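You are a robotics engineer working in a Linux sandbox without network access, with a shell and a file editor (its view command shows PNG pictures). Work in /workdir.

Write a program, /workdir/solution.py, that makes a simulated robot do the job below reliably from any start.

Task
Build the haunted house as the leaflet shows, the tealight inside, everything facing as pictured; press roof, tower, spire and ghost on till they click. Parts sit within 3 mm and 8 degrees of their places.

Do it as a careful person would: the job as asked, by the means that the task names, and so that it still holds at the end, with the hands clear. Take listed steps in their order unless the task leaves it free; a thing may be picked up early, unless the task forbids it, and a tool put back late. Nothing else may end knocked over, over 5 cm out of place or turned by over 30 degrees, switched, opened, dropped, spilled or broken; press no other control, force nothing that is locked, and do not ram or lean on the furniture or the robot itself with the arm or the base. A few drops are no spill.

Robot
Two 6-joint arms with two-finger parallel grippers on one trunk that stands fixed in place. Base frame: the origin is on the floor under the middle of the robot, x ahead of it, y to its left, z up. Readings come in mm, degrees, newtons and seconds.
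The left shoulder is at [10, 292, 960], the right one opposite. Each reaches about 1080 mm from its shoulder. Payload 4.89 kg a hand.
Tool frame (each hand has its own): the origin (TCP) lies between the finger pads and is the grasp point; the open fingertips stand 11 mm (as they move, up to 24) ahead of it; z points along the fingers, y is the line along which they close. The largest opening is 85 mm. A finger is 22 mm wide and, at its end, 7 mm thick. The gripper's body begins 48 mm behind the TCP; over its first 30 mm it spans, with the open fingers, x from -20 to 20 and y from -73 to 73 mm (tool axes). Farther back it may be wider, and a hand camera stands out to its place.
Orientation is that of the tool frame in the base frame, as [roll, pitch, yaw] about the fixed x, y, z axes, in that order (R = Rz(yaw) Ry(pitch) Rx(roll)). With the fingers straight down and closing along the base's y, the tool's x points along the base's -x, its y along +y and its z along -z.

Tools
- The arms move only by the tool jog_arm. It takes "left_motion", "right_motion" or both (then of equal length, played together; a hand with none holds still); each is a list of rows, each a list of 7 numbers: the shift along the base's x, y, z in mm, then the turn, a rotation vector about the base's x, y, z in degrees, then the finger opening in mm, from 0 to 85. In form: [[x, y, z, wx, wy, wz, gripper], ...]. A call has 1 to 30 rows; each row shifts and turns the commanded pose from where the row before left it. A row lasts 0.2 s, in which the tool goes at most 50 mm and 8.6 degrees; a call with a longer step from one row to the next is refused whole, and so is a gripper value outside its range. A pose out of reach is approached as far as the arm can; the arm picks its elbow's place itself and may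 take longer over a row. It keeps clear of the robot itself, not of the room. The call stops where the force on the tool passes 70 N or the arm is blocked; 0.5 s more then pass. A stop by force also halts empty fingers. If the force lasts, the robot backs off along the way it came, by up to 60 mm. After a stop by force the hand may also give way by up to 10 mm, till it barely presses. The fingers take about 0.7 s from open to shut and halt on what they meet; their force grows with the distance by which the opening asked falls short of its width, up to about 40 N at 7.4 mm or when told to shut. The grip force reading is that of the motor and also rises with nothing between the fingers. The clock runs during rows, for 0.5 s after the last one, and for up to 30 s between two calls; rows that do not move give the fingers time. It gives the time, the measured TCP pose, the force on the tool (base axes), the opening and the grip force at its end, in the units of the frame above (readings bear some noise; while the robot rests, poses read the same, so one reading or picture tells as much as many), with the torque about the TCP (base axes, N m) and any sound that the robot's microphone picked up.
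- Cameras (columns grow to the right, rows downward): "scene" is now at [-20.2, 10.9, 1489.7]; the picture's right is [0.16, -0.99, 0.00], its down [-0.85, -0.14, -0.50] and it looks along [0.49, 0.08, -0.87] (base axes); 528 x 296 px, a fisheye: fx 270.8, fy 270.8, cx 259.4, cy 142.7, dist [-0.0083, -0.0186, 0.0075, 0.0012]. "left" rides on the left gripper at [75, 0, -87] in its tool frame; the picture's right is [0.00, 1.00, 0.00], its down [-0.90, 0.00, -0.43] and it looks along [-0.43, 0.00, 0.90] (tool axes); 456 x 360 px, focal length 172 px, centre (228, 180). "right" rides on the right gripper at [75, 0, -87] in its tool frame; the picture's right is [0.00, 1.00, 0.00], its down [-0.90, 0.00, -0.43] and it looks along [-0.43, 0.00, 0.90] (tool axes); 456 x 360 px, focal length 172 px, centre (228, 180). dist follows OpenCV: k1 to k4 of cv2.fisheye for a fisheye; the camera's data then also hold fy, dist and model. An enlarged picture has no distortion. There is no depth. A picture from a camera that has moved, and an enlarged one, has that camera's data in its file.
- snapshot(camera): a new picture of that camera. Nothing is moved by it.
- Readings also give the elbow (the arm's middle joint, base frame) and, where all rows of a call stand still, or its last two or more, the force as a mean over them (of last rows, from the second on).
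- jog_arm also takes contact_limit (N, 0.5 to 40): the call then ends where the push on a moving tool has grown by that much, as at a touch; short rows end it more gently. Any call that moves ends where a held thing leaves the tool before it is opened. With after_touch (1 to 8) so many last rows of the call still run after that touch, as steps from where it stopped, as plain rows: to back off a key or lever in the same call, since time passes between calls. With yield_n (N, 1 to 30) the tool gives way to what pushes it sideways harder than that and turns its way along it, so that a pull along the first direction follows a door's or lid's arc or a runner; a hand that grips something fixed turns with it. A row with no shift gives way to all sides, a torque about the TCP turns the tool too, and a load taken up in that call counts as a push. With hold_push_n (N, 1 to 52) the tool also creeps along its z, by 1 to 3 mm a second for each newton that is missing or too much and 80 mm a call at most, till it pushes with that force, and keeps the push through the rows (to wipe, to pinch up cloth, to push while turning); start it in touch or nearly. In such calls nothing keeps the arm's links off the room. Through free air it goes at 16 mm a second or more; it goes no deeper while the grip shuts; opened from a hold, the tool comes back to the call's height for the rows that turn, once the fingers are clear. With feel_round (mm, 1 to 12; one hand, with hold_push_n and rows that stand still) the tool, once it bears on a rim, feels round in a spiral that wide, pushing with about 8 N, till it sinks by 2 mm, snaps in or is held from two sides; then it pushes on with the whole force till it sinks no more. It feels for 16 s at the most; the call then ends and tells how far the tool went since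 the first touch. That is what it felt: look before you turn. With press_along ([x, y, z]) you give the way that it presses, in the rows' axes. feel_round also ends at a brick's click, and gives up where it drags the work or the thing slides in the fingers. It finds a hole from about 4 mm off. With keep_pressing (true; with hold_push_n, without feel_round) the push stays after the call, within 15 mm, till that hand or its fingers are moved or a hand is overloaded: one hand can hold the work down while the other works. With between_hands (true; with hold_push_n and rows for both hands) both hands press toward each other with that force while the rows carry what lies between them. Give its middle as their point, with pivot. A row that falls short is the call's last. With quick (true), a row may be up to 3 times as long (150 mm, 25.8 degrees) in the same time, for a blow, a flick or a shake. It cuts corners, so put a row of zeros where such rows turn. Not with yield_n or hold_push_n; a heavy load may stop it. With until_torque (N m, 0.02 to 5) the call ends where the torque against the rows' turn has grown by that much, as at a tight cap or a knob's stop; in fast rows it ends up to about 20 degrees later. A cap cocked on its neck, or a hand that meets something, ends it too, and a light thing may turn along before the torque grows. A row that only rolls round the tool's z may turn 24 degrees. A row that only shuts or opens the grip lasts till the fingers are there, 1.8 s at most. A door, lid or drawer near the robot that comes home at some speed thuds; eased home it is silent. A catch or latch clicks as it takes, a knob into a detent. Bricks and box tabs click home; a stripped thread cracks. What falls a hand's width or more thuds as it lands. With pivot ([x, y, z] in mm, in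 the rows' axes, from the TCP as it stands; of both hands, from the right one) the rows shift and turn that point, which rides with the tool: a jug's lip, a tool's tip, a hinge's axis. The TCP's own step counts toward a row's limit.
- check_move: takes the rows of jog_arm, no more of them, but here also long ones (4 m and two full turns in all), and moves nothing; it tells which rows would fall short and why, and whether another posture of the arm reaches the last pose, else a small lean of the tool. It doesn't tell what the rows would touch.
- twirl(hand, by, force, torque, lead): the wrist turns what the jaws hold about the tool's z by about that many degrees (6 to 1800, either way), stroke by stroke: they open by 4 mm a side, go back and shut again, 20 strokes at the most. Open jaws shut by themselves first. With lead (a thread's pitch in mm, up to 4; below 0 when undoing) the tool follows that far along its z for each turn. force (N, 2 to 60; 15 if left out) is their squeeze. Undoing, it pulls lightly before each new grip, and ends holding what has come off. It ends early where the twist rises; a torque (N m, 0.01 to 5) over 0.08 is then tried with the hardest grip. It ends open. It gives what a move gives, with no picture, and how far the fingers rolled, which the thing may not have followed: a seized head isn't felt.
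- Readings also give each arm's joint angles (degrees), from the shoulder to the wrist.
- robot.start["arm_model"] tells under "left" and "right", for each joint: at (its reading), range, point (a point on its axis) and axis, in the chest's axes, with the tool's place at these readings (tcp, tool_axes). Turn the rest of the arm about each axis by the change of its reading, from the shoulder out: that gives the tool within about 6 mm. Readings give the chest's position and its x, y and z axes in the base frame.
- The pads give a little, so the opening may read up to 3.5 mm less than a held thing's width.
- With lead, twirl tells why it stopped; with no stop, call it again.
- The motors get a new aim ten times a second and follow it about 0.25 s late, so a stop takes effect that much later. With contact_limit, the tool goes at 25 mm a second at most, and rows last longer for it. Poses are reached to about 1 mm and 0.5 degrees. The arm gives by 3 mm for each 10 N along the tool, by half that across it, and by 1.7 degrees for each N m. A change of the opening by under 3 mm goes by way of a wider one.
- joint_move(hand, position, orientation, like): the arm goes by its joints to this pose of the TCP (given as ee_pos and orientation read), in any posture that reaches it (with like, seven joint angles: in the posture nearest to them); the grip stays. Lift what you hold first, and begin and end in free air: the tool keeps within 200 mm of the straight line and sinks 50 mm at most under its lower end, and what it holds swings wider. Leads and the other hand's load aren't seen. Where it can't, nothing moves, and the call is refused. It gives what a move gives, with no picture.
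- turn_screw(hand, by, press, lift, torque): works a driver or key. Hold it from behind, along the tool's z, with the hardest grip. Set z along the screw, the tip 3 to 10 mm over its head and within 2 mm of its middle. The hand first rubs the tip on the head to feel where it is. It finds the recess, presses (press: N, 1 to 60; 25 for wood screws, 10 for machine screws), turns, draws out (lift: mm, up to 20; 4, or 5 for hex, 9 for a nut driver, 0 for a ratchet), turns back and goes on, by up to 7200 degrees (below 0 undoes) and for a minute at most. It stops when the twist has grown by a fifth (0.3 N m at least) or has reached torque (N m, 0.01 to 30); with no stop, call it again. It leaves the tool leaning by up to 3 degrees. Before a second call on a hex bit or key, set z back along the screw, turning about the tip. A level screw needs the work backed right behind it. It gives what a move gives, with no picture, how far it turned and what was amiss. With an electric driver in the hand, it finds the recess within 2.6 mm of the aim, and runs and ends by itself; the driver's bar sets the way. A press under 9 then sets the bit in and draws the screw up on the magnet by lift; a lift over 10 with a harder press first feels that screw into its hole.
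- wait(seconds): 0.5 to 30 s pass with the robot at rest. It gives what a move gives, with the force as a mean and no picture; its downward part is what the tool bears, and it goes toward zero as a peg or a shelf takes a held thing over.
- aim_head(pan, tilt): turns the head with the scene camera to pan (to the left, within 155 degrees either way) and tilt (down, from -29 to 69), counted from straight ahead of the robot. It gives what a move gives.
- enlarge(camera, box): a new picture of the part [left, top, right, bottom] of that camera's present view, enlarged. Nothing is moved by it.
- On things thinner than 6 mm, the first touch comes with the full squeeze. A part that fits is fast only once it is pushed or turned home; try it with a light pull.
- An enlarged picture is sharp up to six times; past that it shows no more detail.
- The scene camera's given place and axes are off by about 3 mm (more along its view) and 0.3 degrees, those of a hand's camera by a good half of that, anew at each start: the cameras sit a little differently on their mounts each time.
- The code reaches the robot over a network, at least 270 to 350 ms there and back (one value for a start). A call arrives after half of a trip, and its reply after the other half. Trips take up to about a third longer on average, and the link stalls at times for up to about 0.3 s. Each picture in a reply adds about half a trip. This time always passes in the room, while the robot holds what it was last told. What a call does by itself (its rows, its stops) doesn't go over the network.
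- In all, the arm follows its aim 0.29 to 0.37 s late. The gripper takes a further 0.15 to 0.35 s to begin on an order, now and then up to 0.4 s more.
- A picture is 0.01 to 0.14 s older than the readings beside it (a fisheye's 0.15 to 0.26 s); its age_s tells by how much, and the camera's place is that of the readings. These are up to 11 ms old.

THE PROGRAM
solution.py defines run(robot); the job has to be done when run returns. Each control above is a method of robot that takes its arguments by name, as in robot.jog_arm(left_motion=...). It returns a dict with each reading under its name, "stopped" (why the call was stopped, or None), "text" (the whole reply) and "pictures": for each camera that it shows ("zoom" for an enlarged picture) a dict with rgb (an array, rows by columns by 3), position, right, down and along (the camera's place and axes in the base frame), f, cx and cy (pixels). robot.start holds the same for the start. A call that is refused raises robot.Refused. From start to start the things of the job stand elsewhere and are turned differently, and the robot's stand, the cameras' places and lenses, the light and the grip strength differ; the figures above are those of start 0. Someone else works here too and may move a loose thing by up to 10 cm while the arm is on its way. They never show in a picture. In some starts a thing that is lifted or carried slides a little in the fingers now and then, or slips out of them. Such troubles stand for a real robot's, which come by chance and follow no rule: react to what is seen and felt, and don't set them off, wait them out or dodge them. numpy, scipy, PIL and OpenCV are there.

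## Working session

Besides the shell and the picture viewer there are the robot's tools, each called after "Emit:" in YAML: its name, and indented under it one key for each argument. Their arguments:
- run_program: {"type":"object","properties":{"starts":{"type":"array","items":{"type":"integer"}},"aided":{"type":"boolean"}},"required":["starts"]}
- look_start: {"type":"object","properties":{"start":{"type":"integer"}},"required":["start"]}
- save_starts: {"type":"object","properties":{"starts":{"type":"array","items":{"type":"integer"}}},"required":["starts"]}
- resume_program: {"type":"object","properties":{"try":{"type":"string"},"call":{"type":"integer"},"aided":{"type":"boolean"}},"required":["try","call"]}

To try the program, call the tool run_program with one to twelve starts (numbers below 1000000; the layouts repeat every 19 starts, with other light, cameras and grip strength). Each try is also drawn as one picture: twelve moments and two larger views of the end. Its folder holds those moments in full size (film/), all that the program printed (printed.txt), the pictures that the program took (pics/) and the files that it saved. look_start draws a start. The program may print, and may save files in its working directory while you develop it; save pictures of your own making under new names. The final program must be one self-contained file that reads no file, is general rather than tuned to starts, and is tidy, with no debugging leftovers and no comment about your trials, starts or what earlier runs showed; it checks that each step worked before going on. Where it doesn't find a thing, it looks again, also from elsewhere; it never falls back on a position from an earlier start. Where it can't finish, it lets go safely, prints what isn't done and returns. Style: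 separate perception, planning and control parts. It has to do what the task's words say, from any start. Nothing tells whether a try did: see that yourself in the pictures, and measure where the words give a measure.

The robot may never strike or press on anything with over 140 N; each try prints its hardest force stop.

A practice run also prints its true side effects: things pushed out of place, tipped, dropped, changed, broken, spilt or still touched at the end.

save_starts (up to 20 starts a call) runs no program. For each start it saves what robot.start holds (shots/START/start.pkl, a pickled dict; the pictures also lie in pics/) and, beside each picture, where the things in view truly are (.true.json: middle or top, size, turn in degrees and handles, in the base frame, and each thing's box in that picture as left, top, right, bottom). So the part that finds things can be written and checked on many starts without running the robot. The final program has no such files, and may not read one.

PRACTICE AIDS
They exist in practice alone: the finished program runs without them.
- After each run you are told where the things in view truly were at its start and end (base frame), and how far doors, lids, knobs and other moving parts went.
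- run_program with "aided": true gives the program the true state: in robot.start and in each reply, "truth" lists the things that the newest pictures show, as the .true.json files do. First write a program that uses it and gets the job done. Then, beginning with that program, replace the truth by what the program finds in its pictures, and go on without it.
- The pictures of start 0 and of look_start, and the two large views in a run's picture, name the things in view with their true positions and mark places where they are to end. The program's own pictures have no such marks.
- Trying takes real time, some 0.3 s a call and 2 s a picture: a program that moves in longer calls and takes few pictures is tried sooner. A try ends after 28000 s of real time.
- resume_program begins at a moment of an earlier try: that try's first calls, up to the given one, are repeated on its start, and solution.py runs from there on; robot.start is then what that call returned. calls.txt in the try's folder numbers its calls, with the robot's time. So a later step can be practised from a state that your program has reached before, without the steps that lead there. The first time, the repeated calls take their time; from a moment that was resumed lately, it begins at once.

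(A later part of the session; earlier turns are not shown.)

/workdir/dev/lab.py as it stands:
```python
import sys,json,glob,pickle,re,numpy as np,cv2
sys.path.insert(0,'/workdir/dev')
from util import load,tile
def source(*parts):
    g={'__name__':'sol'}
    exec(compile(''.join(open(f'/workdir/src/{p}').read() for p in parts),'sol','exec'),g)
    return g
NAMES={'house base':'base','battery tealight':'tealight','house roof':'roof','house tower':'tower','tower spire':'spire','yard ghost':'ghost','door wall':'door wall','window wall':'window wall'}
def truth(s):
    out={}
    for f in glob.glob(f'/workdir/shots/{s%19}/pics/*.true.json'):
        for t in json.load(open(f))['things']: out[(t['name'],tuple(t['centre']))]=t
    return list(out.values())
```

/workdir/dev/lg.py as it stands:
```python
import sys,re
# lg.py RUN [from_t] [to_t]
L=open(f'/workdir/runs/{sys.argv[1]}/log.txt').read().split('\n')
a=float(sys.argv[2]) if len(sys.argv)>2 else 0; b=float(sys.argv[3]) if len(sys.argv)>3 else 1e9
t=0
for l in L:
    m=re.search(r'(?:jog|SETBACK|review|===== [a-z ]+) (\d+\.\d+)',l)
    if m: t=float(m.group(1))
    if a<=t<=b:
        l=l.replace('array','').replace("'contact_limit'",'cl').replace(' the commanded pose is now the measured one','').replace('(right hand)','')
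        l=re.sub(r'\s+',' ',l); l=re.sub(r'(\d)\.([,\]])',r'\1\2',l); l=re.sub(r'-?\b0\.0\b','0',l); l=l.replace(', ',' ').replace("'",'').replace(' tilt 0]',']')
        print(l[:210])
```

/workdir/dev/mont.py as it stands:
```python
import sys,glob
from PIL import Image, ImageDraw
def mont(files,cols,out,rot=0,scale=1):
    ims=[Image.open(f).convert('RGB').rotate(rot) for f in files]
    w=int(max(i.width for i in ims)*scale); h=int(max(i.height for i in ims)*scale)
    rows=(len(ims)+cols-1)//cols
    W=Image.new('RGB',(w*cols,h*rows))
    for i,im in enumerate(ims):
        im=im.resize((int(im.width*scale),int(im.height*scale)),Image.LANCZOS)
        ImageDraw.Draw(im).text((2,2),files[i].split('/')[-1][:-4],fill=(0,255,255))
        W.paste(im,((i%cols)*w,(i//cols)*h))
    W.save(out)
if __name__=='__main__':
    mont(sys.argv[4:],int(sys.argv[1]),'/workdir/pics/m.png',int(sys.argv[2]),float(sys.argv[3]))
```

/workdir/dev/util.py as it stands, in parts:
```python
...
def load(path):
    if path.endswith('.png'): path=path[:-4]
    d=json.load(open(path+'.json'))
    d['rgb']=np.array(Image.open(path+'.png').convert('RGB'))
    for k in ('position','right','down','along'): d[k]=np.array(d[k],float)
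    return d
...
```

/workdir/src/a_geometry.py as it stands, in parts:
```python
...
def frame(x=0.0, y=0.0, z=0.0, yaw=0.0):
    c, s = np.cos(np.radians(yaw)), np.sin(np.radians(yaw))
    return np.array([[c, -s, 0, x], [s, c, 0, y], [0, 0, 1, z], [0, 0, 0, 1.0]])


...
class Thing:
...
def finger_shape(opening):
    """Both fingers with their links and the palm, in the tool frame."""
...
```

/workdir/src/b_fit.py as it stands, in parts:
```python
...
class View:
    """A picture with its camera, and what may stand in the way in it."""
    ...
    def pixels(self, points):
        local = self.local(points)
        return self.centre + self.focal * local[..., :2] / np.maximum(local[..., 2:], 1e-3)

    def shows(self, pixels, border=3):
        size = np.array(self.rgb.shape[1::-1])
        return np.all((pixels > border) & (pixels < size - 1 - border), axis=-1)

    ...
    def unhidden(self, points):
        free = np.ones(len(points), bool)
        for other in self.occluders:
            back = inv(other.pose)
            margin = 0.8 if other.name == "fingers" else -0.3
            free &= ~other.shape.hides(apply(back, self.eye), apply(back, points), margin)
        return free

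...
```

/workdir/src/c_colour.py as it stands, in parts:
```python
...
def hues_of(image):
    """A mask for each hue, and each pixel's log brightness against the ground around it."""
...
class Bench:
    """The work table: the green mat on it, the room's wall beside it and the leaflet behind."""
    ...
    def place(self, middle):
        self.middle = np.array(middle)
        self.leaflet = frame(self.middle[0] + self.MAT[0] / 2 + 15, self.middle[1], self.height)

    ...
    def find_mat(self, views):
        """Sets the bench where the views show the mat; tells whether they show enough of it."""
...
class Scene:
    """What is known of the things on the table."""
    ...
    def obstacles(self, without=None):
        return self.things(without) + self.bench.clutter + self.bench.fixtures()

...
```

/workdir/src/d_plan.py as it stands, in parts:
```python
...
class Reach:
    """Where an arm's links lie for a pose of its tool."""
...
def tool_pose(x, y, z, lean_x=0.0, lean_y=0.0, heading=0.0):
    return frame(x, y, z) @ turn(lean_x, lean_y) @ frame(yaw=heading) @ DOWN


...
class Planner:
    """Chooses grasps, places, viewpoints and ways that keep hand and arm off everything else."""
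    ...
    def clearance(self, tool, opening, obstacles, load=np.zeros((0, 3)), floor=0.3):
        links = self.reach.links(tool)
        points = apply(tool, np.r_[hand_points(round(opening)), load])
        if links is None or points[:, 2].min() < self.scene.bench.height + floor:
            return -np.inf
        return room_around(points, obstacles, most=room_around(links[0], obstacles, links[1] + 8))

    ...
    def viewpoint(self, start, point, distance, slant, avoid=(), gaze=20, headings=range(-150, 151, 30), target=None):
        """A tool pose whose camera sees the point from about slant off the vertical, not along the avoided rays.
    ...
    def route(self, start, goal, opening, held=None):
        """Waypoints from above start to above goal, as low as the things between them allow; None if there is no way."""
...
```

View /workdir/runs/017_start7/film.png

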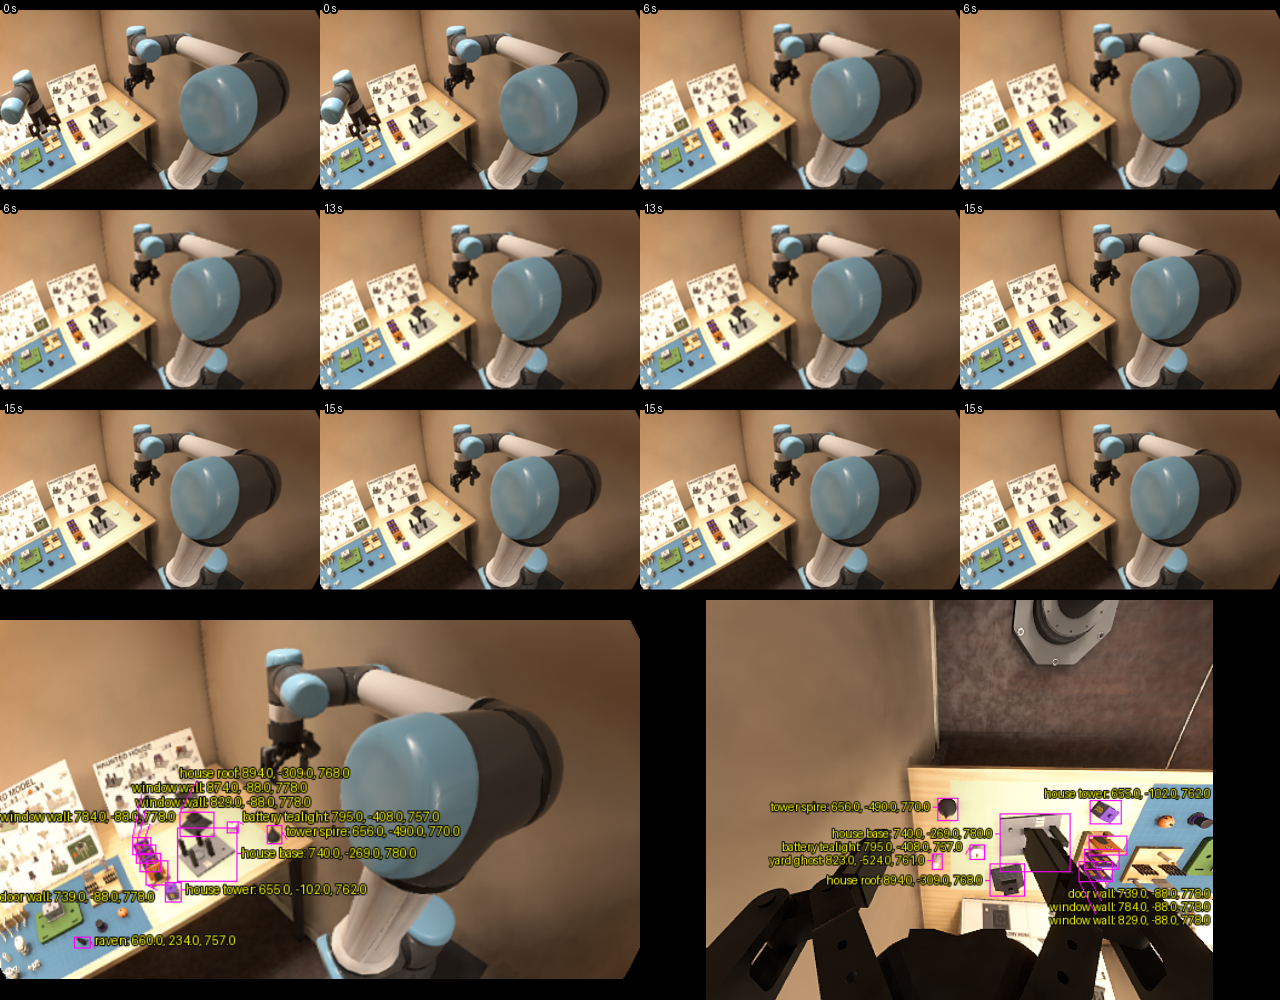

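```bash
cd /workdir/dev && cat util.py | head -40; ls ../runs/017_start7/pics; cat > t9.py <<'EOF'
from lab import *
globals().update({k:v for k,v in source('a_geometry.py','b_fit.py','c_colour.py','d_plan.py').items() if k!='__name__'})
def pose_of(S,side):
    p=frame(*S[side+'_ee_pos']); p[:3,:3]=Rotation.from_euler('xyz',S[side+'_orientation'],degrees=True).as_matrix(); return p
ims=[]
for s in range(38):
    S=pickle.load(open(f'/workdir/shots/{s}/start.pkl','rb'))
    w=[t for t in truth(s) if t['name']=='door wall'][0]['centre']; true=np.array([w[0]+33,w[1]-164])
    v=View(S['pictures']['right'],occluders=[Thing('fingers',pose_of(S,'right'),finger_shape(85))])
    b=Bench(); ok=b.find_mat([v])
    print(s,ok,true,(b.middle-true).round(), S['right_ee_pos'])
    if s in (7,26,2,12):
        h=hues_of(v.image)[0]; im=np.zeros_like(v.rgb)
        for n,c in dict(mat=(0,255,0),wood=(160,100,0),blue=(0,0,255),neutral=(128,128,128),purple=(255,0,255),orange=(255,128,0),yellow=(255,255,0)).items(): im[h[n]]=c
        ims.append(np.hstack([v.rgb,im]))
cv2.imwrite('/workdir/pics/m.png',np.vstack(ims)[...,::-1])
EOF
python3 t9.py
```

```text
import json,numpy as np,cv2,glob
from PIL import Image
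def load(path):
    if path.endswith('.png'): path=path[:-4]
    d=json.load(open(path+'.json'))
    d['rgb']=np.array(Image.open(path+'.png').convert('RGB'))
    for k in ('position','right','down','along'): d[k]=np.array(d[k],float)
    return d
def proj(p,X):
    R=np.array([p['right'],p['down'],p['along']])
    c=(np.asarray(X,float)-p['position'])@R.T
    return np.stack([p['cx']+p['f']*c[...,0]/c[...,2],p['cy']+p['f']*c[...,1]/c[...,2]],-1)
def rect(p,o,ax,ay,rx,ry,s=5,grid=10):
    xs=np.arange(rx[0],rx[1],1/s); ys=np.arange(ry[1],ry[0],-1/s)
    X=np.array(o)+xs[None,:,None]*np.array(ax)+ys[:,None,None]*np.array(ay)
    uv=(proj(p,X)-0.5).astype(np.float32)
    im=cv2.remap(p['rgb'],uv[...,0],uv[...,1],cv2.INTER_CUBIC)
    im=(255*(im/255.)**0.6).astype(np.uint8)
    ov=im.copy()
    for x in range(int(np.ceil(rx[0]/grid))*grid,int(rx[1]),grid):
        u=int(round((x-rx[0])*s)); cv2.line(ov,(u,0),(u,im.shape[0]),(0,255,255),1); cv2.putText(im,str(x),(u+1,10),0,0.35,(255,255,0))
    for y in range(int(np.ceil(ry[0]/grid))*grid,int(ry[1]),grid):
        v=int(round((ry[1]-y)*s)); cv2.line(ov,(0,v),(im.shape[1],v),(0,255,255),1); cv2.putText(im,str(y),(0,v-1),0,0.35,(255,255,0))
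    return cv2.addWeighted(im,0.75,ov,0.25,0)
def axes(yaw):
    a=np.radians(yaw); return np.array([np.cos(a),np.sin(a),0]),np.array([-np.sin(a),np.cos(a),0])
def tile(ims,cols,out='/workdir/pics/m.png'):
    w=max(i.shape[1] for i in ims); h=max(i.shape[0] for i in ims); rows=(len(ims)+cols-1)//cols
    W=np.zeros((h*rows,w*cols,3),np.uint8)
    for k,i in enumerate(ims): W[(k//cols)*h:(k//cols)*h+i.shape[0],(k%cols)*w:(k%cols)*w+i.shape[1]]=i
    Image.fromarray(W).save(out)
def proj_any(p,X):
    if 'dist' not in p: return proj(p,X)
    R=np.array([p['right'],p['down'],p['along']])
    c=(np.asarray(X,float)-p['position'])@R.T
    r=np.hypot(c[...,0],c[...,1]); th=np.arctan2(r,c[...,2]); k=p['dist']
    td=th*(1+k[0]*th**2+k[1]*th**4+k[2]*th**6+k[3]*th**8)
    return np.stack([p['cx']+p['f']*td*c[...,0]/r,p['cy']+p['fy']*td*c[...,1]/r],-1)
000_left.json
000_left.png
000_right.json
000_right.png
000_scene.json
000_scene.png
002_zoom.json
002_zoom.png
005_zoom.json
005_zoom.png
007_zoom.json
007_zoom.png
012_right.json
012_right.png
013_scene.json
013_scene.png
0 True [ 722. -252.] [-6.  0.] [480.1, -411.2, 1037.3]
1 True [ 721. -252.] [-1.  4.] [528.7, -426.9, 1011.1]
2 True [ 772. -302.] [0. 2.] [562.7, -408.6, 1041.2]
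3 True [ 572. -252.] [-8.  0.] [355.1, -434.0, 1013.5]
4 True [ 721. -352.] [-9. -4.] [515.3, -564.7, 1089.4]
5 True [ 671. -252.] [1. 0.] [615.5, -418.0, 995.1]
6 True [ 772. -252.] [-32. -68.] [400.7, -392.1, 1075.2]
7 True [ 772. -252.] [-296. -360.] [495.9, -420.3, 1089.9]
8 True [ 572. -352.] [-8. -4.] [351.2, -522.8, 1034.1]
9 True [ 721. -302.] [-29.  -6.] [437.1, -443.3, 1036.6]
10 True [ 722. -252.] [-14.   8.] [472.0, -421.9, 1095.2]
11 True [ 672. -252.] [-32.   0.] [434.9, -353.8, 1081.0]
12 True [ 722. -302.] [-2. -2.] [540.3, -426.2, 1062.4]
13 True [ 772. -252.] [-372. -432.] [408.2, -384.4, 1062.2]
14 True [ 672. -252.] [-4.  0.] [402.4, -390.3, 1039.6]
15 True [ 672. -252.] [-28.   4.] [416.7, -374.9, 1080.7]
16 True [ 571. -352.] [-3.  0.] [440.2, -525.1, 1042.5]
17 True [ 722. -252.] [-2.  4.] [458.6, -322.2, 1052.5]
18 True [ 472. -252.] [0. 0.] [421.1, -370.0, 1067.6]
19 True [ 722. -252.] [-6.  0.] [572.2, -407.5, 1092.7]
20 True [ 721. -252.] [-313. -360.] [425.7, -364.4, 997.0]
21 True [ 772. -302.] [ 0. -2.] [595.7, -444.1, 994.5]
22 True [ 572. -252.] [-4.  0.] [408.3, -383.9, 1014.4]
23 True [ 721. -352.] [-29.   8.] [451.1, -489.7, 1021.6]
24 True [ 671. -252.] [-7. -4.] [441.6, -345.4, 1009.8]
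25 True [ 772. -252.] [-28.   0.] [491.6, -365.9, 1010.3]
26 True [ 772. -252.] [-28.  -4.] [415.6, -376.2, 1029.7]
27 True [ 572. -352.] [-4.  0.] [413.9, -517.0, 1020.5]
28 True [ 721. -302.] [-29.  -2.] [411.7, -380.2, 1084.8]
29 True [ 722. -252.] [-314. -360.] [455.4, -326.9, 1086.5]
30 True [ 672. -252.] [-28.   0.] [394.8, -397.8, 1039.0]
31 True [ 722. -302.] [-2. -2.] [625.7, -455.4, 1006.8]
32 True [ 772. -252.] [-32.   0.] [471.0, -382.0, 1034.1]
33 True [ 672. -252.] [-32.   0.] [365.9, -424.9, 1071.8]
34 True [ 672. -252.] [-4.  0.] [502.0, -444.6, 1069.3]
35 True [ 571. -352.] [1. 0.] [425.6, -554.3, 1036.5]
36 True [ 722. -252.] [-30.   0.] [434.9, -353.6, 1090.6]
37 True [ 472. -252.] [-4.  0.] [367.5, -423.4, 1000.9]
```

View /workdir/pics/m.png

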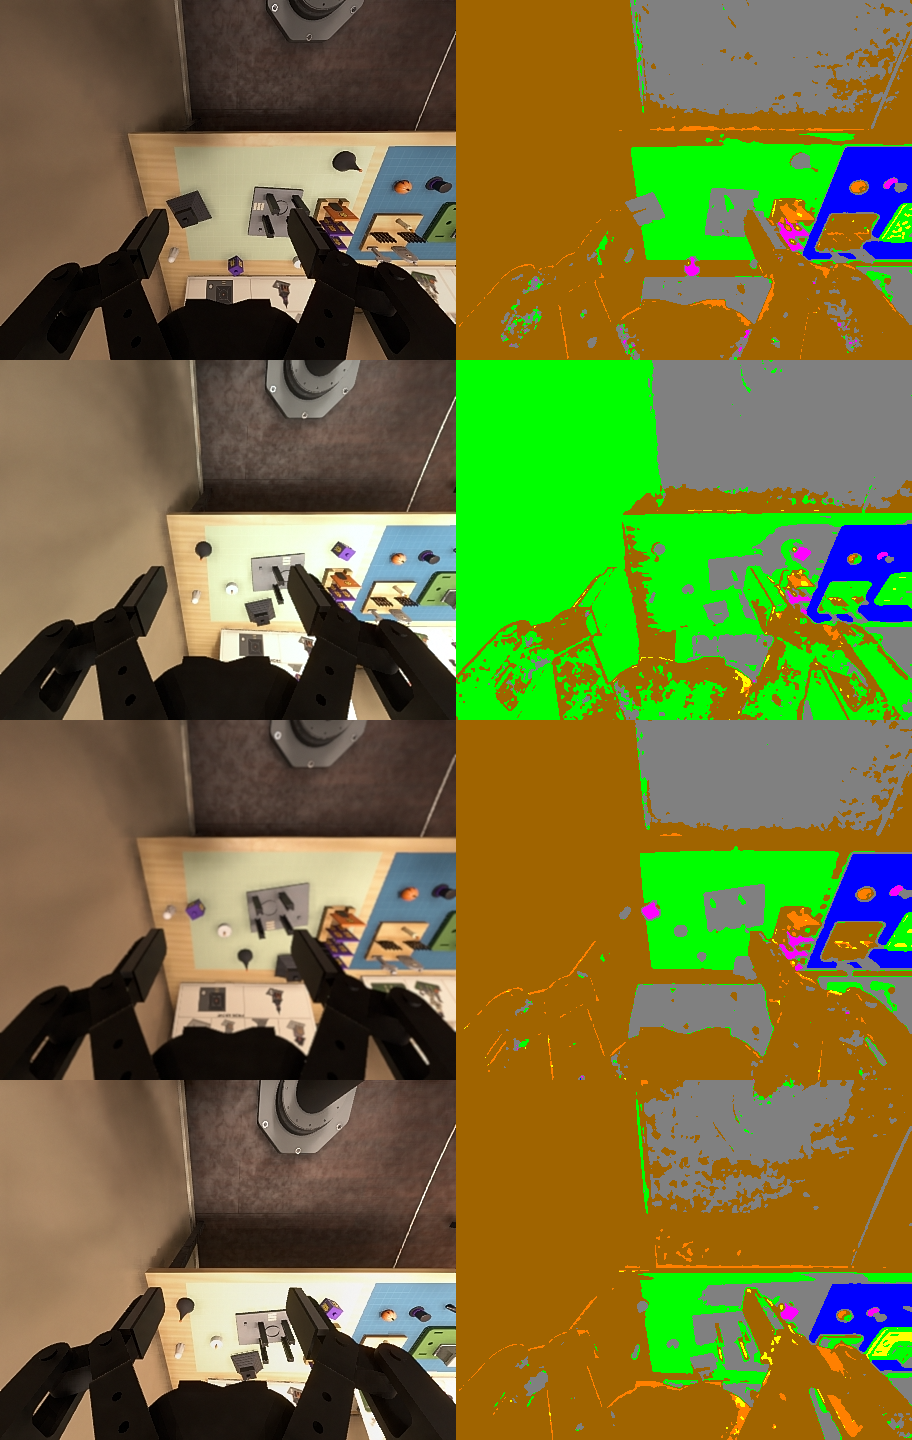

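```bash
cd /workdir/dev && cat > t10.py <<'EOF'
from lab import *
globals().update({k:v for k,v in source('a_geometry.py','b_fit.py','c_colour.py','d_plan.py').items() if k!='__name__'})
def pose_of(S,side):
    p=frame(*S[side+'_ee_pos']); p[:3,:3]=Rotation.from_euler('xyz',S[side+'_orientation'],degrees=True).as_matrix(); return p
np.set_printoptions(precision=2,suppress=True,linewidth=200)
def sample(v,mid,xs,ys,z=740):
    P=np.array([(mid[0]+x,mid[1]+y,z) for x in xs for y in ys]); u=v.pixels(P); ok=v.shows(u)&v.unhidden(P); u=u[ok].round().astype(int)
    c=v.image[u[:,1],u[:,0]]; sat=np.mean(c.max(1)>245) if len(c) else 1; c=c[c.max(1)<240]
    if len(c)<5: return np.array([np.nan,np.nan,sat])
    l=np.log(c+2); return np.r_[np.median(l[:,[0,2]]-l[:,1:2],0),sat]
for s in range(38):
    S=pickle.load(open(f'/workdir/shots/{s}/start.pkl','rb'))
    w=[t for t in truth(s) if t['name']=='door wall'][0]['centre']; true=np.array([w[0]+33,w[1]-164])
    v=View(S['pictures']['right'],occluders=[Thing('fingers',pose_of(S,'right'),finger_shape(85))])
    sc=Scene(); pl=Planner(Reach(S,'right'),sc); p=pose_of(S,'right')
    t=pl.viewpoint(p,np.r_[sc.bench.middle,740],430,0,gaze=0,headings=[0]); r=pl.route(p,t,85)
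    print(s,'mat',sample(v,true,range(-170,170,10),range(-220,220,10)),'wood',sample(v,true,range(-180,180,10),range(-330,-240,10)),'wall',sample(v,true,range(-500,0,20),[-348],850), t[:3,3].round(), r and len(r))
S=pickle.load(open(f'/workdir/shots/7/start.pkl','rb')); sc=Scene(); sc.bench.place((772,-252)); pl=Planner(Reach(S,'right'),sc)
print(pl.clearance(tool_pose(507,-460,1089),85,sc.obstacles()))
EOF
python3 t10.py
```

```text
0 mat [ 0.04 -0.26  0.03] wood [ 0.26 -0.43  0.  ] wall [ 0.24 -0.32  0.  ] [ 715. -280. 1083.] 2
1 mat [ 0.06 -0.26  0.07] wood [ 0.29 -0.44  0.  ] wall [ 0.27 -0.31  0.  ] [ 715. -280. 1083.] 2
2 mat [ 0.04 -0.23  0.  ] wood [ 0.27 -0.41  0.  ] wall [ 0.25 -0.29  0.  ] [ 715. -280. 1083.] 2
3 mat [ 0.05 -0.25  0.07] wood [ 0.27 -0.43  0.  ] wall [ 0.25 -0.32  0.  ] [ 715. -280. 1083.] 2
4 mat [ 0.05 -0.25  0.36] wood [ 0.24 -0.41  0.02] wall [ 0.23 -0.32  0.  ] [ 715. -280. 1083.] 3
5 mat [ 0.11 -0.29  0.  ] wood [ 0.38 -0.49  0.  ] wall [ 0.32 -0.36  0.  ] [ 715. -280. 1083.] 2
6 mat [ 0.09 -0.11  0.59] wood [ 0.25 -0.39  0.92] wall [ 0.22 -0.28  0.  ] [ 715. -280. 1083.] 2
7 mat [ 0.03 -0.17  0.45] wood [ 0.18 -0.37  0.01] wall [ 0.17 -0.27  0.  ] [ 715. -280. 1083.] 2
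8 mat [ 0.03 -0.24  0.03] wood [ 0.24 -0.41  0.01] wall [ 0.22 -0.3   0.  ] [ 715. -280. 1083.] 2
9 mat [ 0.1  -0.19  0.39] wood [ 0.24 -0.4   0.14] wall [ 0.22 -0.31  0.  ] [ 715. -280. 1083.] 2
10 mat [ 0.03 -0.22  0.  ] wood [ 0.25 -0.41  0.  ] wall [ 0.24 -0.3   0.  ] [ 715. -280. 1083.] 2
11 mat [-0.   -0.21  0.  ] wood [ 0.22 -0.4   0.  ] wall [ 0.19 -0.29  0.  ] [ 715. -280. 1083.] 2
12 mat [ 0.05 -0.24  0.  ] wood [ 0.28 -0.42  0.  ] wall [ 0.26 -0.3   0.  ] [ 715. -280. 1083.] 2
13 mat [ 0.06 -0.08  0.66] wood [ 0.19 -0.33  0.83] wall [ 0.18 -0.26  0.  ] [ 715. -280. 1083.] 2
14 mat [ 0.03 -0.23  0.15] wood [ 0.24 -0.41  0.  ] wall [ 0.21 -0.28  0.  ] [ 715. -280. 1083.] 2
15 mat [ 0.14 -0.15  0.65] wood [ 0.31 -0.28  0.78] wall [ 0.26 -0.28  0.  ] [ 715. -280. 1083.] 2
16 mat [ 0.03 -0.26  0.03] wood [ 0.27 -0.44  0.  ] wall [ 0.25 -0.32  0.  ] [ 715. -280. 1083.] 3
17 mat [ 0.04 -0.22  0.14] wood [ 0.26 -0.4   0.  ] wall [ 0.24 -0.28  0.  ] [ 715. -280. 1083.] 2
18 mat [ 0.07 -0.26  0.  ] wood [ 0.33 -0.45  0.  ] wall [ 0.28 -0.32  0.  ] [ 715. -280. 1083.] 2
19 mat [ 0.07 -0.27  0.  ] wood [ 0.31 -0.47  0.  ] wall [ 0.28 -0.33  0.  ] [ 715. -280. 1083.] 2
20 mat [-0.07 -0.02  0.85] wood [-0.03 -0.    0.88] wall [ nan  nan 0.73] [ 715. -280. 1083.] 2
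21 mat [ 0.03 -0.24  0.  ] wood [ 0.26 -0.43  0.  ] wall [ 0.24 -0.3   0.  ] [ 715. -280. 1083.] 2
22 mat [ 0.05 -0.25  0.  ] wood [ 0.28 -0.44  0.  ] wall [ 0.25 -0.31  0.  ] [ 715. -280. 1083.] 2
23 mat [ 0.11 -0.24  0.47] wood [ 0.28 -0.44  0.18] wall [ 0.25 -0.31  0.  ] [ 715. -280. 1083.] 3
24 mat [ 0.03 -0.2   0.  ] wood [ 0.25 -0.39  0.  ] wall [ 0.23 -0.27  0.  ] [ 715. -280. 1083.] 2
25 mat [ 0.02 -0.24  0.12] wood [ 0.24 -0.42  0.  ] wall [ 0.21 -0.3   0.  ] [ 715. -280. 1083.] 2
26 mat [ 0.02 -0.14  0.  ] wood [ 0.19 -0.36  0.  ] wall [ 0.22 -0.29  0.  ] [ 715. -280. 1083.] 2
27 mat [ 0.08 -0.24  0.  ] wood [ 0.3  -0.43  0.  ] wall [ 0.28 -0.3   0.  ] [ 715. -280. 1083.] 3
28 mat [ 0.11 -0.12  0.66] wood [ 0.27 -0.37  0.57] wall [ 0.23 -0.28  0.  ] [ 715. -280. 1083.] 2
29 mat [-0.01 -0.19  0.02] wood [ 0.21 -0.37  0.  ] wall [ 0.19 -0.25  0.  ] [ 715. -280. 1083.] 2
30 mat [ 0.04 -0.2   0.  ] wood [ 0.26 -0.41  0.  ] wall [ 0.24 -0.28  0.  ] [ 715. -280. 1083.] 2
31 mat [ 0.08 -0.27  0.  ] wood [ 0.33 -0.46  0.  ] wall [ 0.28 -0.34  0.  ] [ 715. -280. 1083.] 3
32 mat [ 0.08 -0.14  0.58] wood [ 0.25 -0.41  0.3 ] wall [ 0.21 -0.27  0.  ] [ 715. -280. 1083.] 2
33 mat [ 0.05 -0.18  0.08] wood [ 0.26 -0.37  0.  ] wall [ 0.24 -0.25  0.  ] [ 715. -280. 1083.] 2
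34 mat [ 0.03 -0.24  0.01] wood [ 0.26 -0.41  0.  ] wall [ 0.23 -0.31  0.  ] [ 715. -280. 1083.] 2
35 mat [ 0.1  -0.29  0.  ] wood [ 0.33 -0.48  0.  ] wall [ 0.32 -0.36  0.  ] [ 715. -280. 1083.] 3
36 mat [ 0.15 -0.16  0.63] wood [ 0.32 -0.43  0.58] wall [ 0.28 -0.31  0.  ] [ 715. -280. 1083.] 2
37 mat [ 0.02 -0.25  0.16] wood [ 0.26 -0.44  0.  ] wall [ 0.22 -0.31  0.  ] [ 715. -280. 1083.] 2
-14.198262247226353
```

```bash
cd /workdir && python3 dev/mont.py 3 180 1 shots/{20,13,6,28,15,36}/pics/000_right.png
```

```text
(no output)
```

View /workdir/pics/m.png

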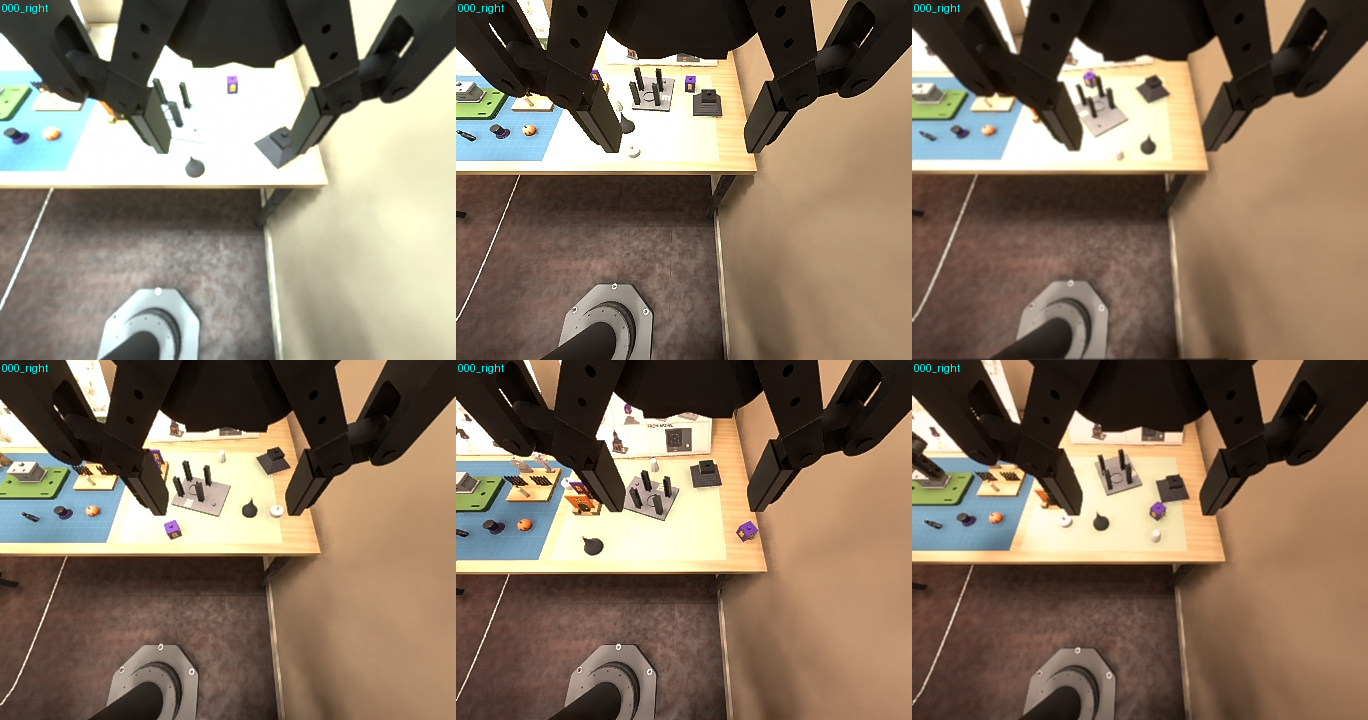

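```bash
cd /workdir && python3 - <<'EOF'
import glob,numpy as np,cv2
for r in sorted(glob.glob('runs/01[67]_*')+glob.glob('runs/009_*')):
    fs=sorted(glob.glob(r+'/pics/*_zoom.png'))
    st=np.array([[(im:=cv2.imread(f)).mean(),np.mean(im.max(2)>248)] for f in fs])
    print(r,len(fs),'mean',np.percentile(st[:,0],[0,10,50,90,100]).round(),'sat first',st[:7,1].round(2),'sat pct',np.percentile(st[:,1],[50,90,100]).round(2))
EOF
```

```text
runs/009_start1 5 mean [ 83.  83. 121. 139. 140.] sat first [0.01 0.06 0.   0.   0.11] sat pct [0.01 0.09 0.11]
runs/009_start12 2 mean [121. 123. 131. 139. 141.] sat first [0.  0.1] sat pct [0.05 0.09 0.1 ]
runs/009_start15 2 mean [131. 132. 138. 144. 146.] sat first [0.04 0.14] sat pct [0.09 0.13 0.14]
runs/009_start16 2 mean [124. 125. 127. 129. 130.] sat first [0.01 0.  ] sat pct [0.01 0.01 0.01]
runs/009_start18 2 mean [ 98. 100. 107. 114. 116.] sat first [0. 0.] sat pct [0. 0. 0.]
runs/009_start2 2 mean [116. 117. 121. 124. 125.] sat first [0. 0.] sat pct [0. 0. 0.]
runs/009_start3 2 mean [110. 111. 115. 120. 121.] sat first [0. 0.] sat pct [0. 0. 0.]
runs/009_start6 2 mean [128. 129. 135. 140. 141.] sat first [0.02 0.06] sat pct [0.04 0.06 0.06]
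runs/016_start1 131 mean [ 59.  72. 104. 129. 152.] sat first [0.   0.08 0.   0.   0.05 0.   0.  ] sat pct [0.   0.01 0.1 ]
runs/016_start2 266 mean [ 54.  66. 106. 127. 169.] sat first [0.   0.   0.   0.   0.01 0.   0.  ] sat pct [0.   0.   0.06]
runs/016_start3 85 mean [ 51.  66.  88. 118. 143.] sat first [0. 0. 0. 0. 0. 0. 0.] sat pct [0.   0.   0.03]Traceback (most recent call last):
  File "<stdin>", line 5, in <module>
IndexError: too many indices for array: array is 1-dimensional, but 2 were indexed
```

```bash
cd /workdir && python3 - <<'EOF'
import glob,numpy as np,cv2
for r in sorted(glob.glob('runs/016_start[56]')+glob.glob('runs/017_*')):
    fs=sorted(glob.glob(r+'/pics/*_zoom.png'))
    st=np.array([[(im:=cv2.imread(f)).mean(),np.mean(im.max(2)>248)] for f in fs])
    print(r,len(fs),'mean',np.percentile(st[:,0],[0,10,50,90,100]).round(),'sat first',st[:7,1].round(2),'sat pct',np.percentile(st[:,1],[50,90,100]).round(2))
EOF
python3 dev/mont.py 4 180 0.75 $(ls runs/017_start6/pics/*_zoom.png | head -8) $(ls runs/017_start7/pics/*_zoom.png | head -1)  runs/017_start7/pics/000_right.png runs/017_start6/pics/000_right.png
```

```text
runs/016_start5 155 mean [ 55.  67.  88. 117. 127.] sat first [0. 0. 0. 0. 0. 0. 0.] sat pct [0.   0.   0.01]
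runs/016_start6 268 mean [ 72.  83. 122. 142. 173.] sat first [0.1  0.09 0.01 0.03 0.03 0.   0.  ] sat pct [0.01 0.1  0.36]
runs/017_start2 105 mean [ 56.  65.  88. 119. 131.] sat first [0. 0. 0. 0. 0. 0. 0.] sat pct [0. 0. 0.]
runs/017_start4 85 mean [ 61.  72.  89. 128. 146.] sat first [0.01 0.   0.   0.03 0.   0.01 0.  ] sat pct [0.   0.02 0.07]
runs/017_start5 144 mean [ 55.  64.  87. 114. 130.] sat first [0.   0.   0.01 0.   0.   0.01 0.  ] sat pct [0.   0.   0.07]
runs/017_start6 94 mean [ 72.  80. 104. 130. 163.] sat first [0.1  0.11 0.08 0.   0.   0.04 0.  ] sat pct [0.   0.06 0.11]
runs/017_start7 3 mean [ 88.  91. 102. 103. 103.] sat first [0.07 0.   0.09] sat pct [0.07 0.09 0.09]
runs/017_start8 119 mean [ 60.  72.  99. 131. 154.] sat first [0.07 0.06 0.08 0.01 0.   0.   0.  ] sat pct [0.   0.04 0.13]
```

View /workdir/pics/m.png

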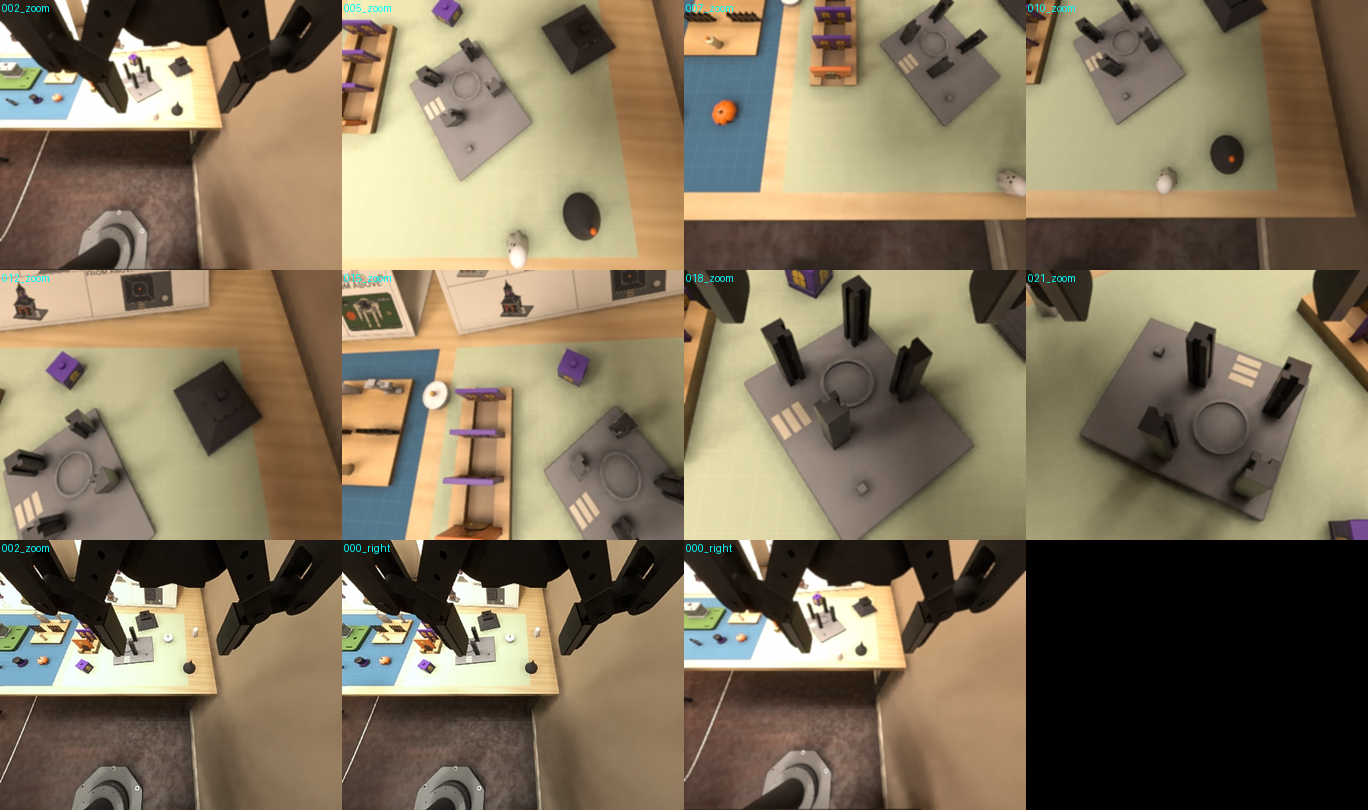

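```bash
cd /workdir && for s in 2 6 5 8; do echo "--- $s"; python3 dev/lg.py 017_start$s | grep -B2 -E "SETBACK|examined" | grep -v "^--" | cut -c1-200; done
```

```text
--- 2
 plan seat tealight 4.2s (tool ([ 961 -186 774 -3 -10 -15]) 37.5 54.5 to ([ 752 -275 784 -1 -10 -4]) tilt 0)
 rest tealight [947.8 -192.6 740.2 yaw 0] share 0.03 moved [-7.93 -8.02 0] 0 ov003 [([908.0 -228.0 757.0] 154.0 0)]
!!! SETBACK 94.2 the tealight is not where it was
 rest tealight [908.5 -228.0 740.1 yaw -163.7] share 0.95 moved [0.1 -0.01 0] 0 ov010 [([908.0 -228.0 757.0] 154.0 0)]
 fit measure_anywhere [908.4 -228.0 740.1 yaw -163.7] share 0.89 change [0.09 -0.03 0 0 0 0] ov011
 examined tealight [906.1 -228.59 755.2] [908.4 -228.0 740.2 yaw 0]
 plan seat door wall 1.8s (tool ([ 921 -142 817 20 -0 90]) 5 22 to ([ 740 -308 824 -1 -20 -4]) tilt 0)
 rest door wall [914.0 -133.8 743.2 yaw 100.7] share 0.1 moved [-7.27 2.84 0] 10.69 ov048 [([739.0 -138.0 778.0] -90.0 0)]
!!! SETBACK 392.7 the door wall is not where it was
 fit measure_anywhere [738.5 -137.6 740.2 yaw 90.1] share 0.46 change [-0.26 1.26 0 0 0 -0.25] ov053
 fit measure_anywhere [793.2 -138.7 751.2 yaw -88.4 tilt 70.7] share 0.38 change [2.11 -3.34 -0.31 -4.04 -3.74 2.4] ov054
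 examined door wall [743.4 -137.76 755.2] [738.5 -137.6 740.2 yaw 90.1]
--- 6
===== ghost 600.8
 rest ghost [599.3 -332.5 739.1 yaw -3.9] share 0.32 moved [-1.32 1.33 0] -7.01 ov075 [([599.0 -332.0 761.0] 136.0 0)]
!!! SETBACK 605.8 the ghost is not where it was
 rest ghost [598.6 -332.6 739.2 yaw -17.9] share 0.61 moved [0.2 0.04 0] -0.36 ov082 [([599.0 -332.0 761.0] 136.0 0)]
 fit measure_anywhere [598.4 -332.6 739.2 yaw -18.5] share 0.77 change [-0.2 -0.12 0 0 0 -0.66] ov083
 examined ghost [598.51 -330.15 754.08] [598.4 -332.6 739.1 yaw 32.5]
--- 5
 fit take_hold [683.6 -89.0 743.4 yaw -90.4] share 0.86 change [0 0.18 0 0 0 -0.28] ov031
 route 0.3s [[684.0 -90.0 904.0] [845.0 -228.0 912.0]]
!!! SETBACK 304.7 stopped in row 7 : the held thing left the tool;
 rest window wall [680.8 -88.5 742.6 yaw 89.9] share 0.88 moved [-1.37 -0.01 0] -0.13 ov038 [([682.0 -88.0 778.0] -90.0 2)]
 fit measure_anywhere [680.9 -88.4 742.6 yaw 89.9] share 0.82 change [0.08 -0.08 -0.01 0 0 0.02] ov039
 examined window wall [664.74 -76.33 755.4] [683.5 -88.5 742.7 yaw 90.0 tilt 2.2]
 fit take_hold [683.5 -88.1 742.7 yaw 89.9 tilt 2.2] share 0.84 change [0.17 -0.08 0 0 0 0] ov042
 route 0.3s [[681.0 -88.0 903.0] [846.0 -227.0 913.0]]
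!!! SETBACK 399.1 stopped in row 13 : the held thing left the tool;
 fit measure_anywhere [755.6 -34.0 740.4 yaw 100.0] share 0.3 change [0 -0.05 0 0 0 -0.3] ov047
 fit measure_anywhere [768.0 -58.8 767.1 yaw 3.2 tilt 112.0] share 0.69 change [-0.5 -0.25 -0.38 -0.02 0.08 0.88] ov048
 examined window wall [768.3 -21.33 755.4] [768.0 -58.8 767.1 yaw 3.2 tilt 112.0]
 fit measure_anywhere [546.9 -52.1 740.4 yaw 32.1] share 0.24 change [0.02 -0.49 0 0 0 -0.7] ov057
 fit measure_anywhere [506.2 -59.9 742.8 yaw -56.6 tilt 89.4] share 0.87 change [0.34 0.73 -1.72 1.31 -0.47 -1.38] ov058
 examined window wall [532.0 -42.0 767.46] [506.2 -59.9 742.8 yaw -56.6 tilt 89.4]
 plan seat window wall 0.3s (tool ([532 -42 815 0 -0 -57]) 5 22 to ([ 846 -228 825 -0 0 -74]) tilt 0)
 rest window wall [528.8 -44.7 740.4 yaw -53.1] share 0.34 moved [-3.2 -2.65 0] 3.7 ov063 [([500.0 -63.0 742.0] -57.0 90)]
!!! SETBACK 621.1 the window wall is not where it was
 fit measure_anywhere [514.0 -72.4 740.4 yaw 30.6] share 0.34 change [0.36 -0.09 0 0 0 -0.58] ov068
 fit measure_anywhere [529.2 -44.3 743.6 yaw 123.4 tilt 90.3] share 0.89 change [-0.54 -0.11 -2.73 -0.12 0.3 3.49] ov069
 examined window wall [497.97 -67.38 755.4] [529.2 -44.3 743.6 yaw 123.4 tilt 90.3]
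 fit take_hold [603.5 -244.5 740.4 yaw 30.9] share 0.92 change [-0.27 -0.03 0 0 0 0.08] ov097
 route 0.1s [[604.0 -244.0 885.0] [814.0 -236.0 898.0]]
!!! SETBACK 873.0 stopped in row 7 : the held thing left the tool;
 fit measure_anywhere [594.3 -215.3 740.4 yaw 25.9] share 0.92 change [0.42 -0.05 0 0 0 -0.03] ov102
 fit measure_anywhere [593.4 -216.4 745.6 yaw 115.6 tilt 177.0] share 0.9 change [0.88 0.09 2.33 1.16 1.27 0.3] ov103
 examined roof [590.78 -213.39 755.4] [594.3 -215.3 740.4 yaw 25.9]
--- 8
 fit take_hold [537.8 -187.8 743.3 yaw -90.4] share 0.96 change [-0.09 -0.59 0 0 0 -0.34] ov041
 route 0.2s [[538.0 -188.0 863.0] [658.0 -377.0 913.0]]
!!! SETBACK 379.4 stopped in row 15 : the held thing left the tool;
 fit measure_anywhere [615.0 -283.7 740.3 yaw 112.7] share 0.17 change [-0.25 -0.29 0 0 0 -1.6] ov046
 fit measure_anywhere [595.0 -271.2 743.4 yaw -128.6 tilt 88.4] share 0.97 change [0.1 1.36 -0.61 -0.1 0.17 -0.82] ov047
 examined door wall [634.78 -306.77 755.31] [595.0 -271.2 743.4 yaw -128.6 tilt 88.4]
 fit take_hold [595.4 -271.6 743.4 yaw -128.4 tilt 88.4] share 0.65 change [-0.48 0 -0.05 0 0.11 0] ov050
 route 0.2s [[607.0 -281.0 865.0] [447.0 -478.0 865.0]]
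!!! SETBACK 483.3 stopped in row 9 : the held thing left the tool;
 fit measure_anywhere [617.3 -298.9 740.3 yaw 82.1] share 0.22 change [1.44 0.28 0 0 0 -3.95] ov055
 fit measure_anywhere [590.1 -280.3 744.1 yaw -122.3 tilt 84.3] share 0.89 change [0.07 1.75 -0.76 1.29 0.29 0.17] ov056
 examined door wall [634.09 -303.95 755.31] [590.1 -280.3 744.1 yaw -122.3 tilt 84.3]
 plan seat door wall 0.3s (tool ([ 463 -457 815 0 -0 -37]) 5 22 to ([ 658 -377 825 0 -0 -2]) tilt 0)
 rest door wall [465.9 -457.8 740.3 yaw 142.7] share 0.35 moved [2.95 -0.79 0] 0.06 ov061 [([488.0 -428.0 744.0] 143.0 90)]
!!! SETBACK 618.3 the door wall is not where it was
 fit measure_anywhere [484.2 -426.0 740.3 yaw 52.9] share 0.21 change [-0.01 0.06 0 0 0 0.1] ov066
 fit measure_anywhere [466.4 -455.6 743.2 yaw -37.3 tilt 88.5] share 0.93 change [0.49 0.71 -0.39 -0.58 -0.45 -0.65] ov067
 examined door wall [494.92 -417.49 755.31] [466.4 -455.6 743.2 yaw -37.3 tilt 88.5]
```

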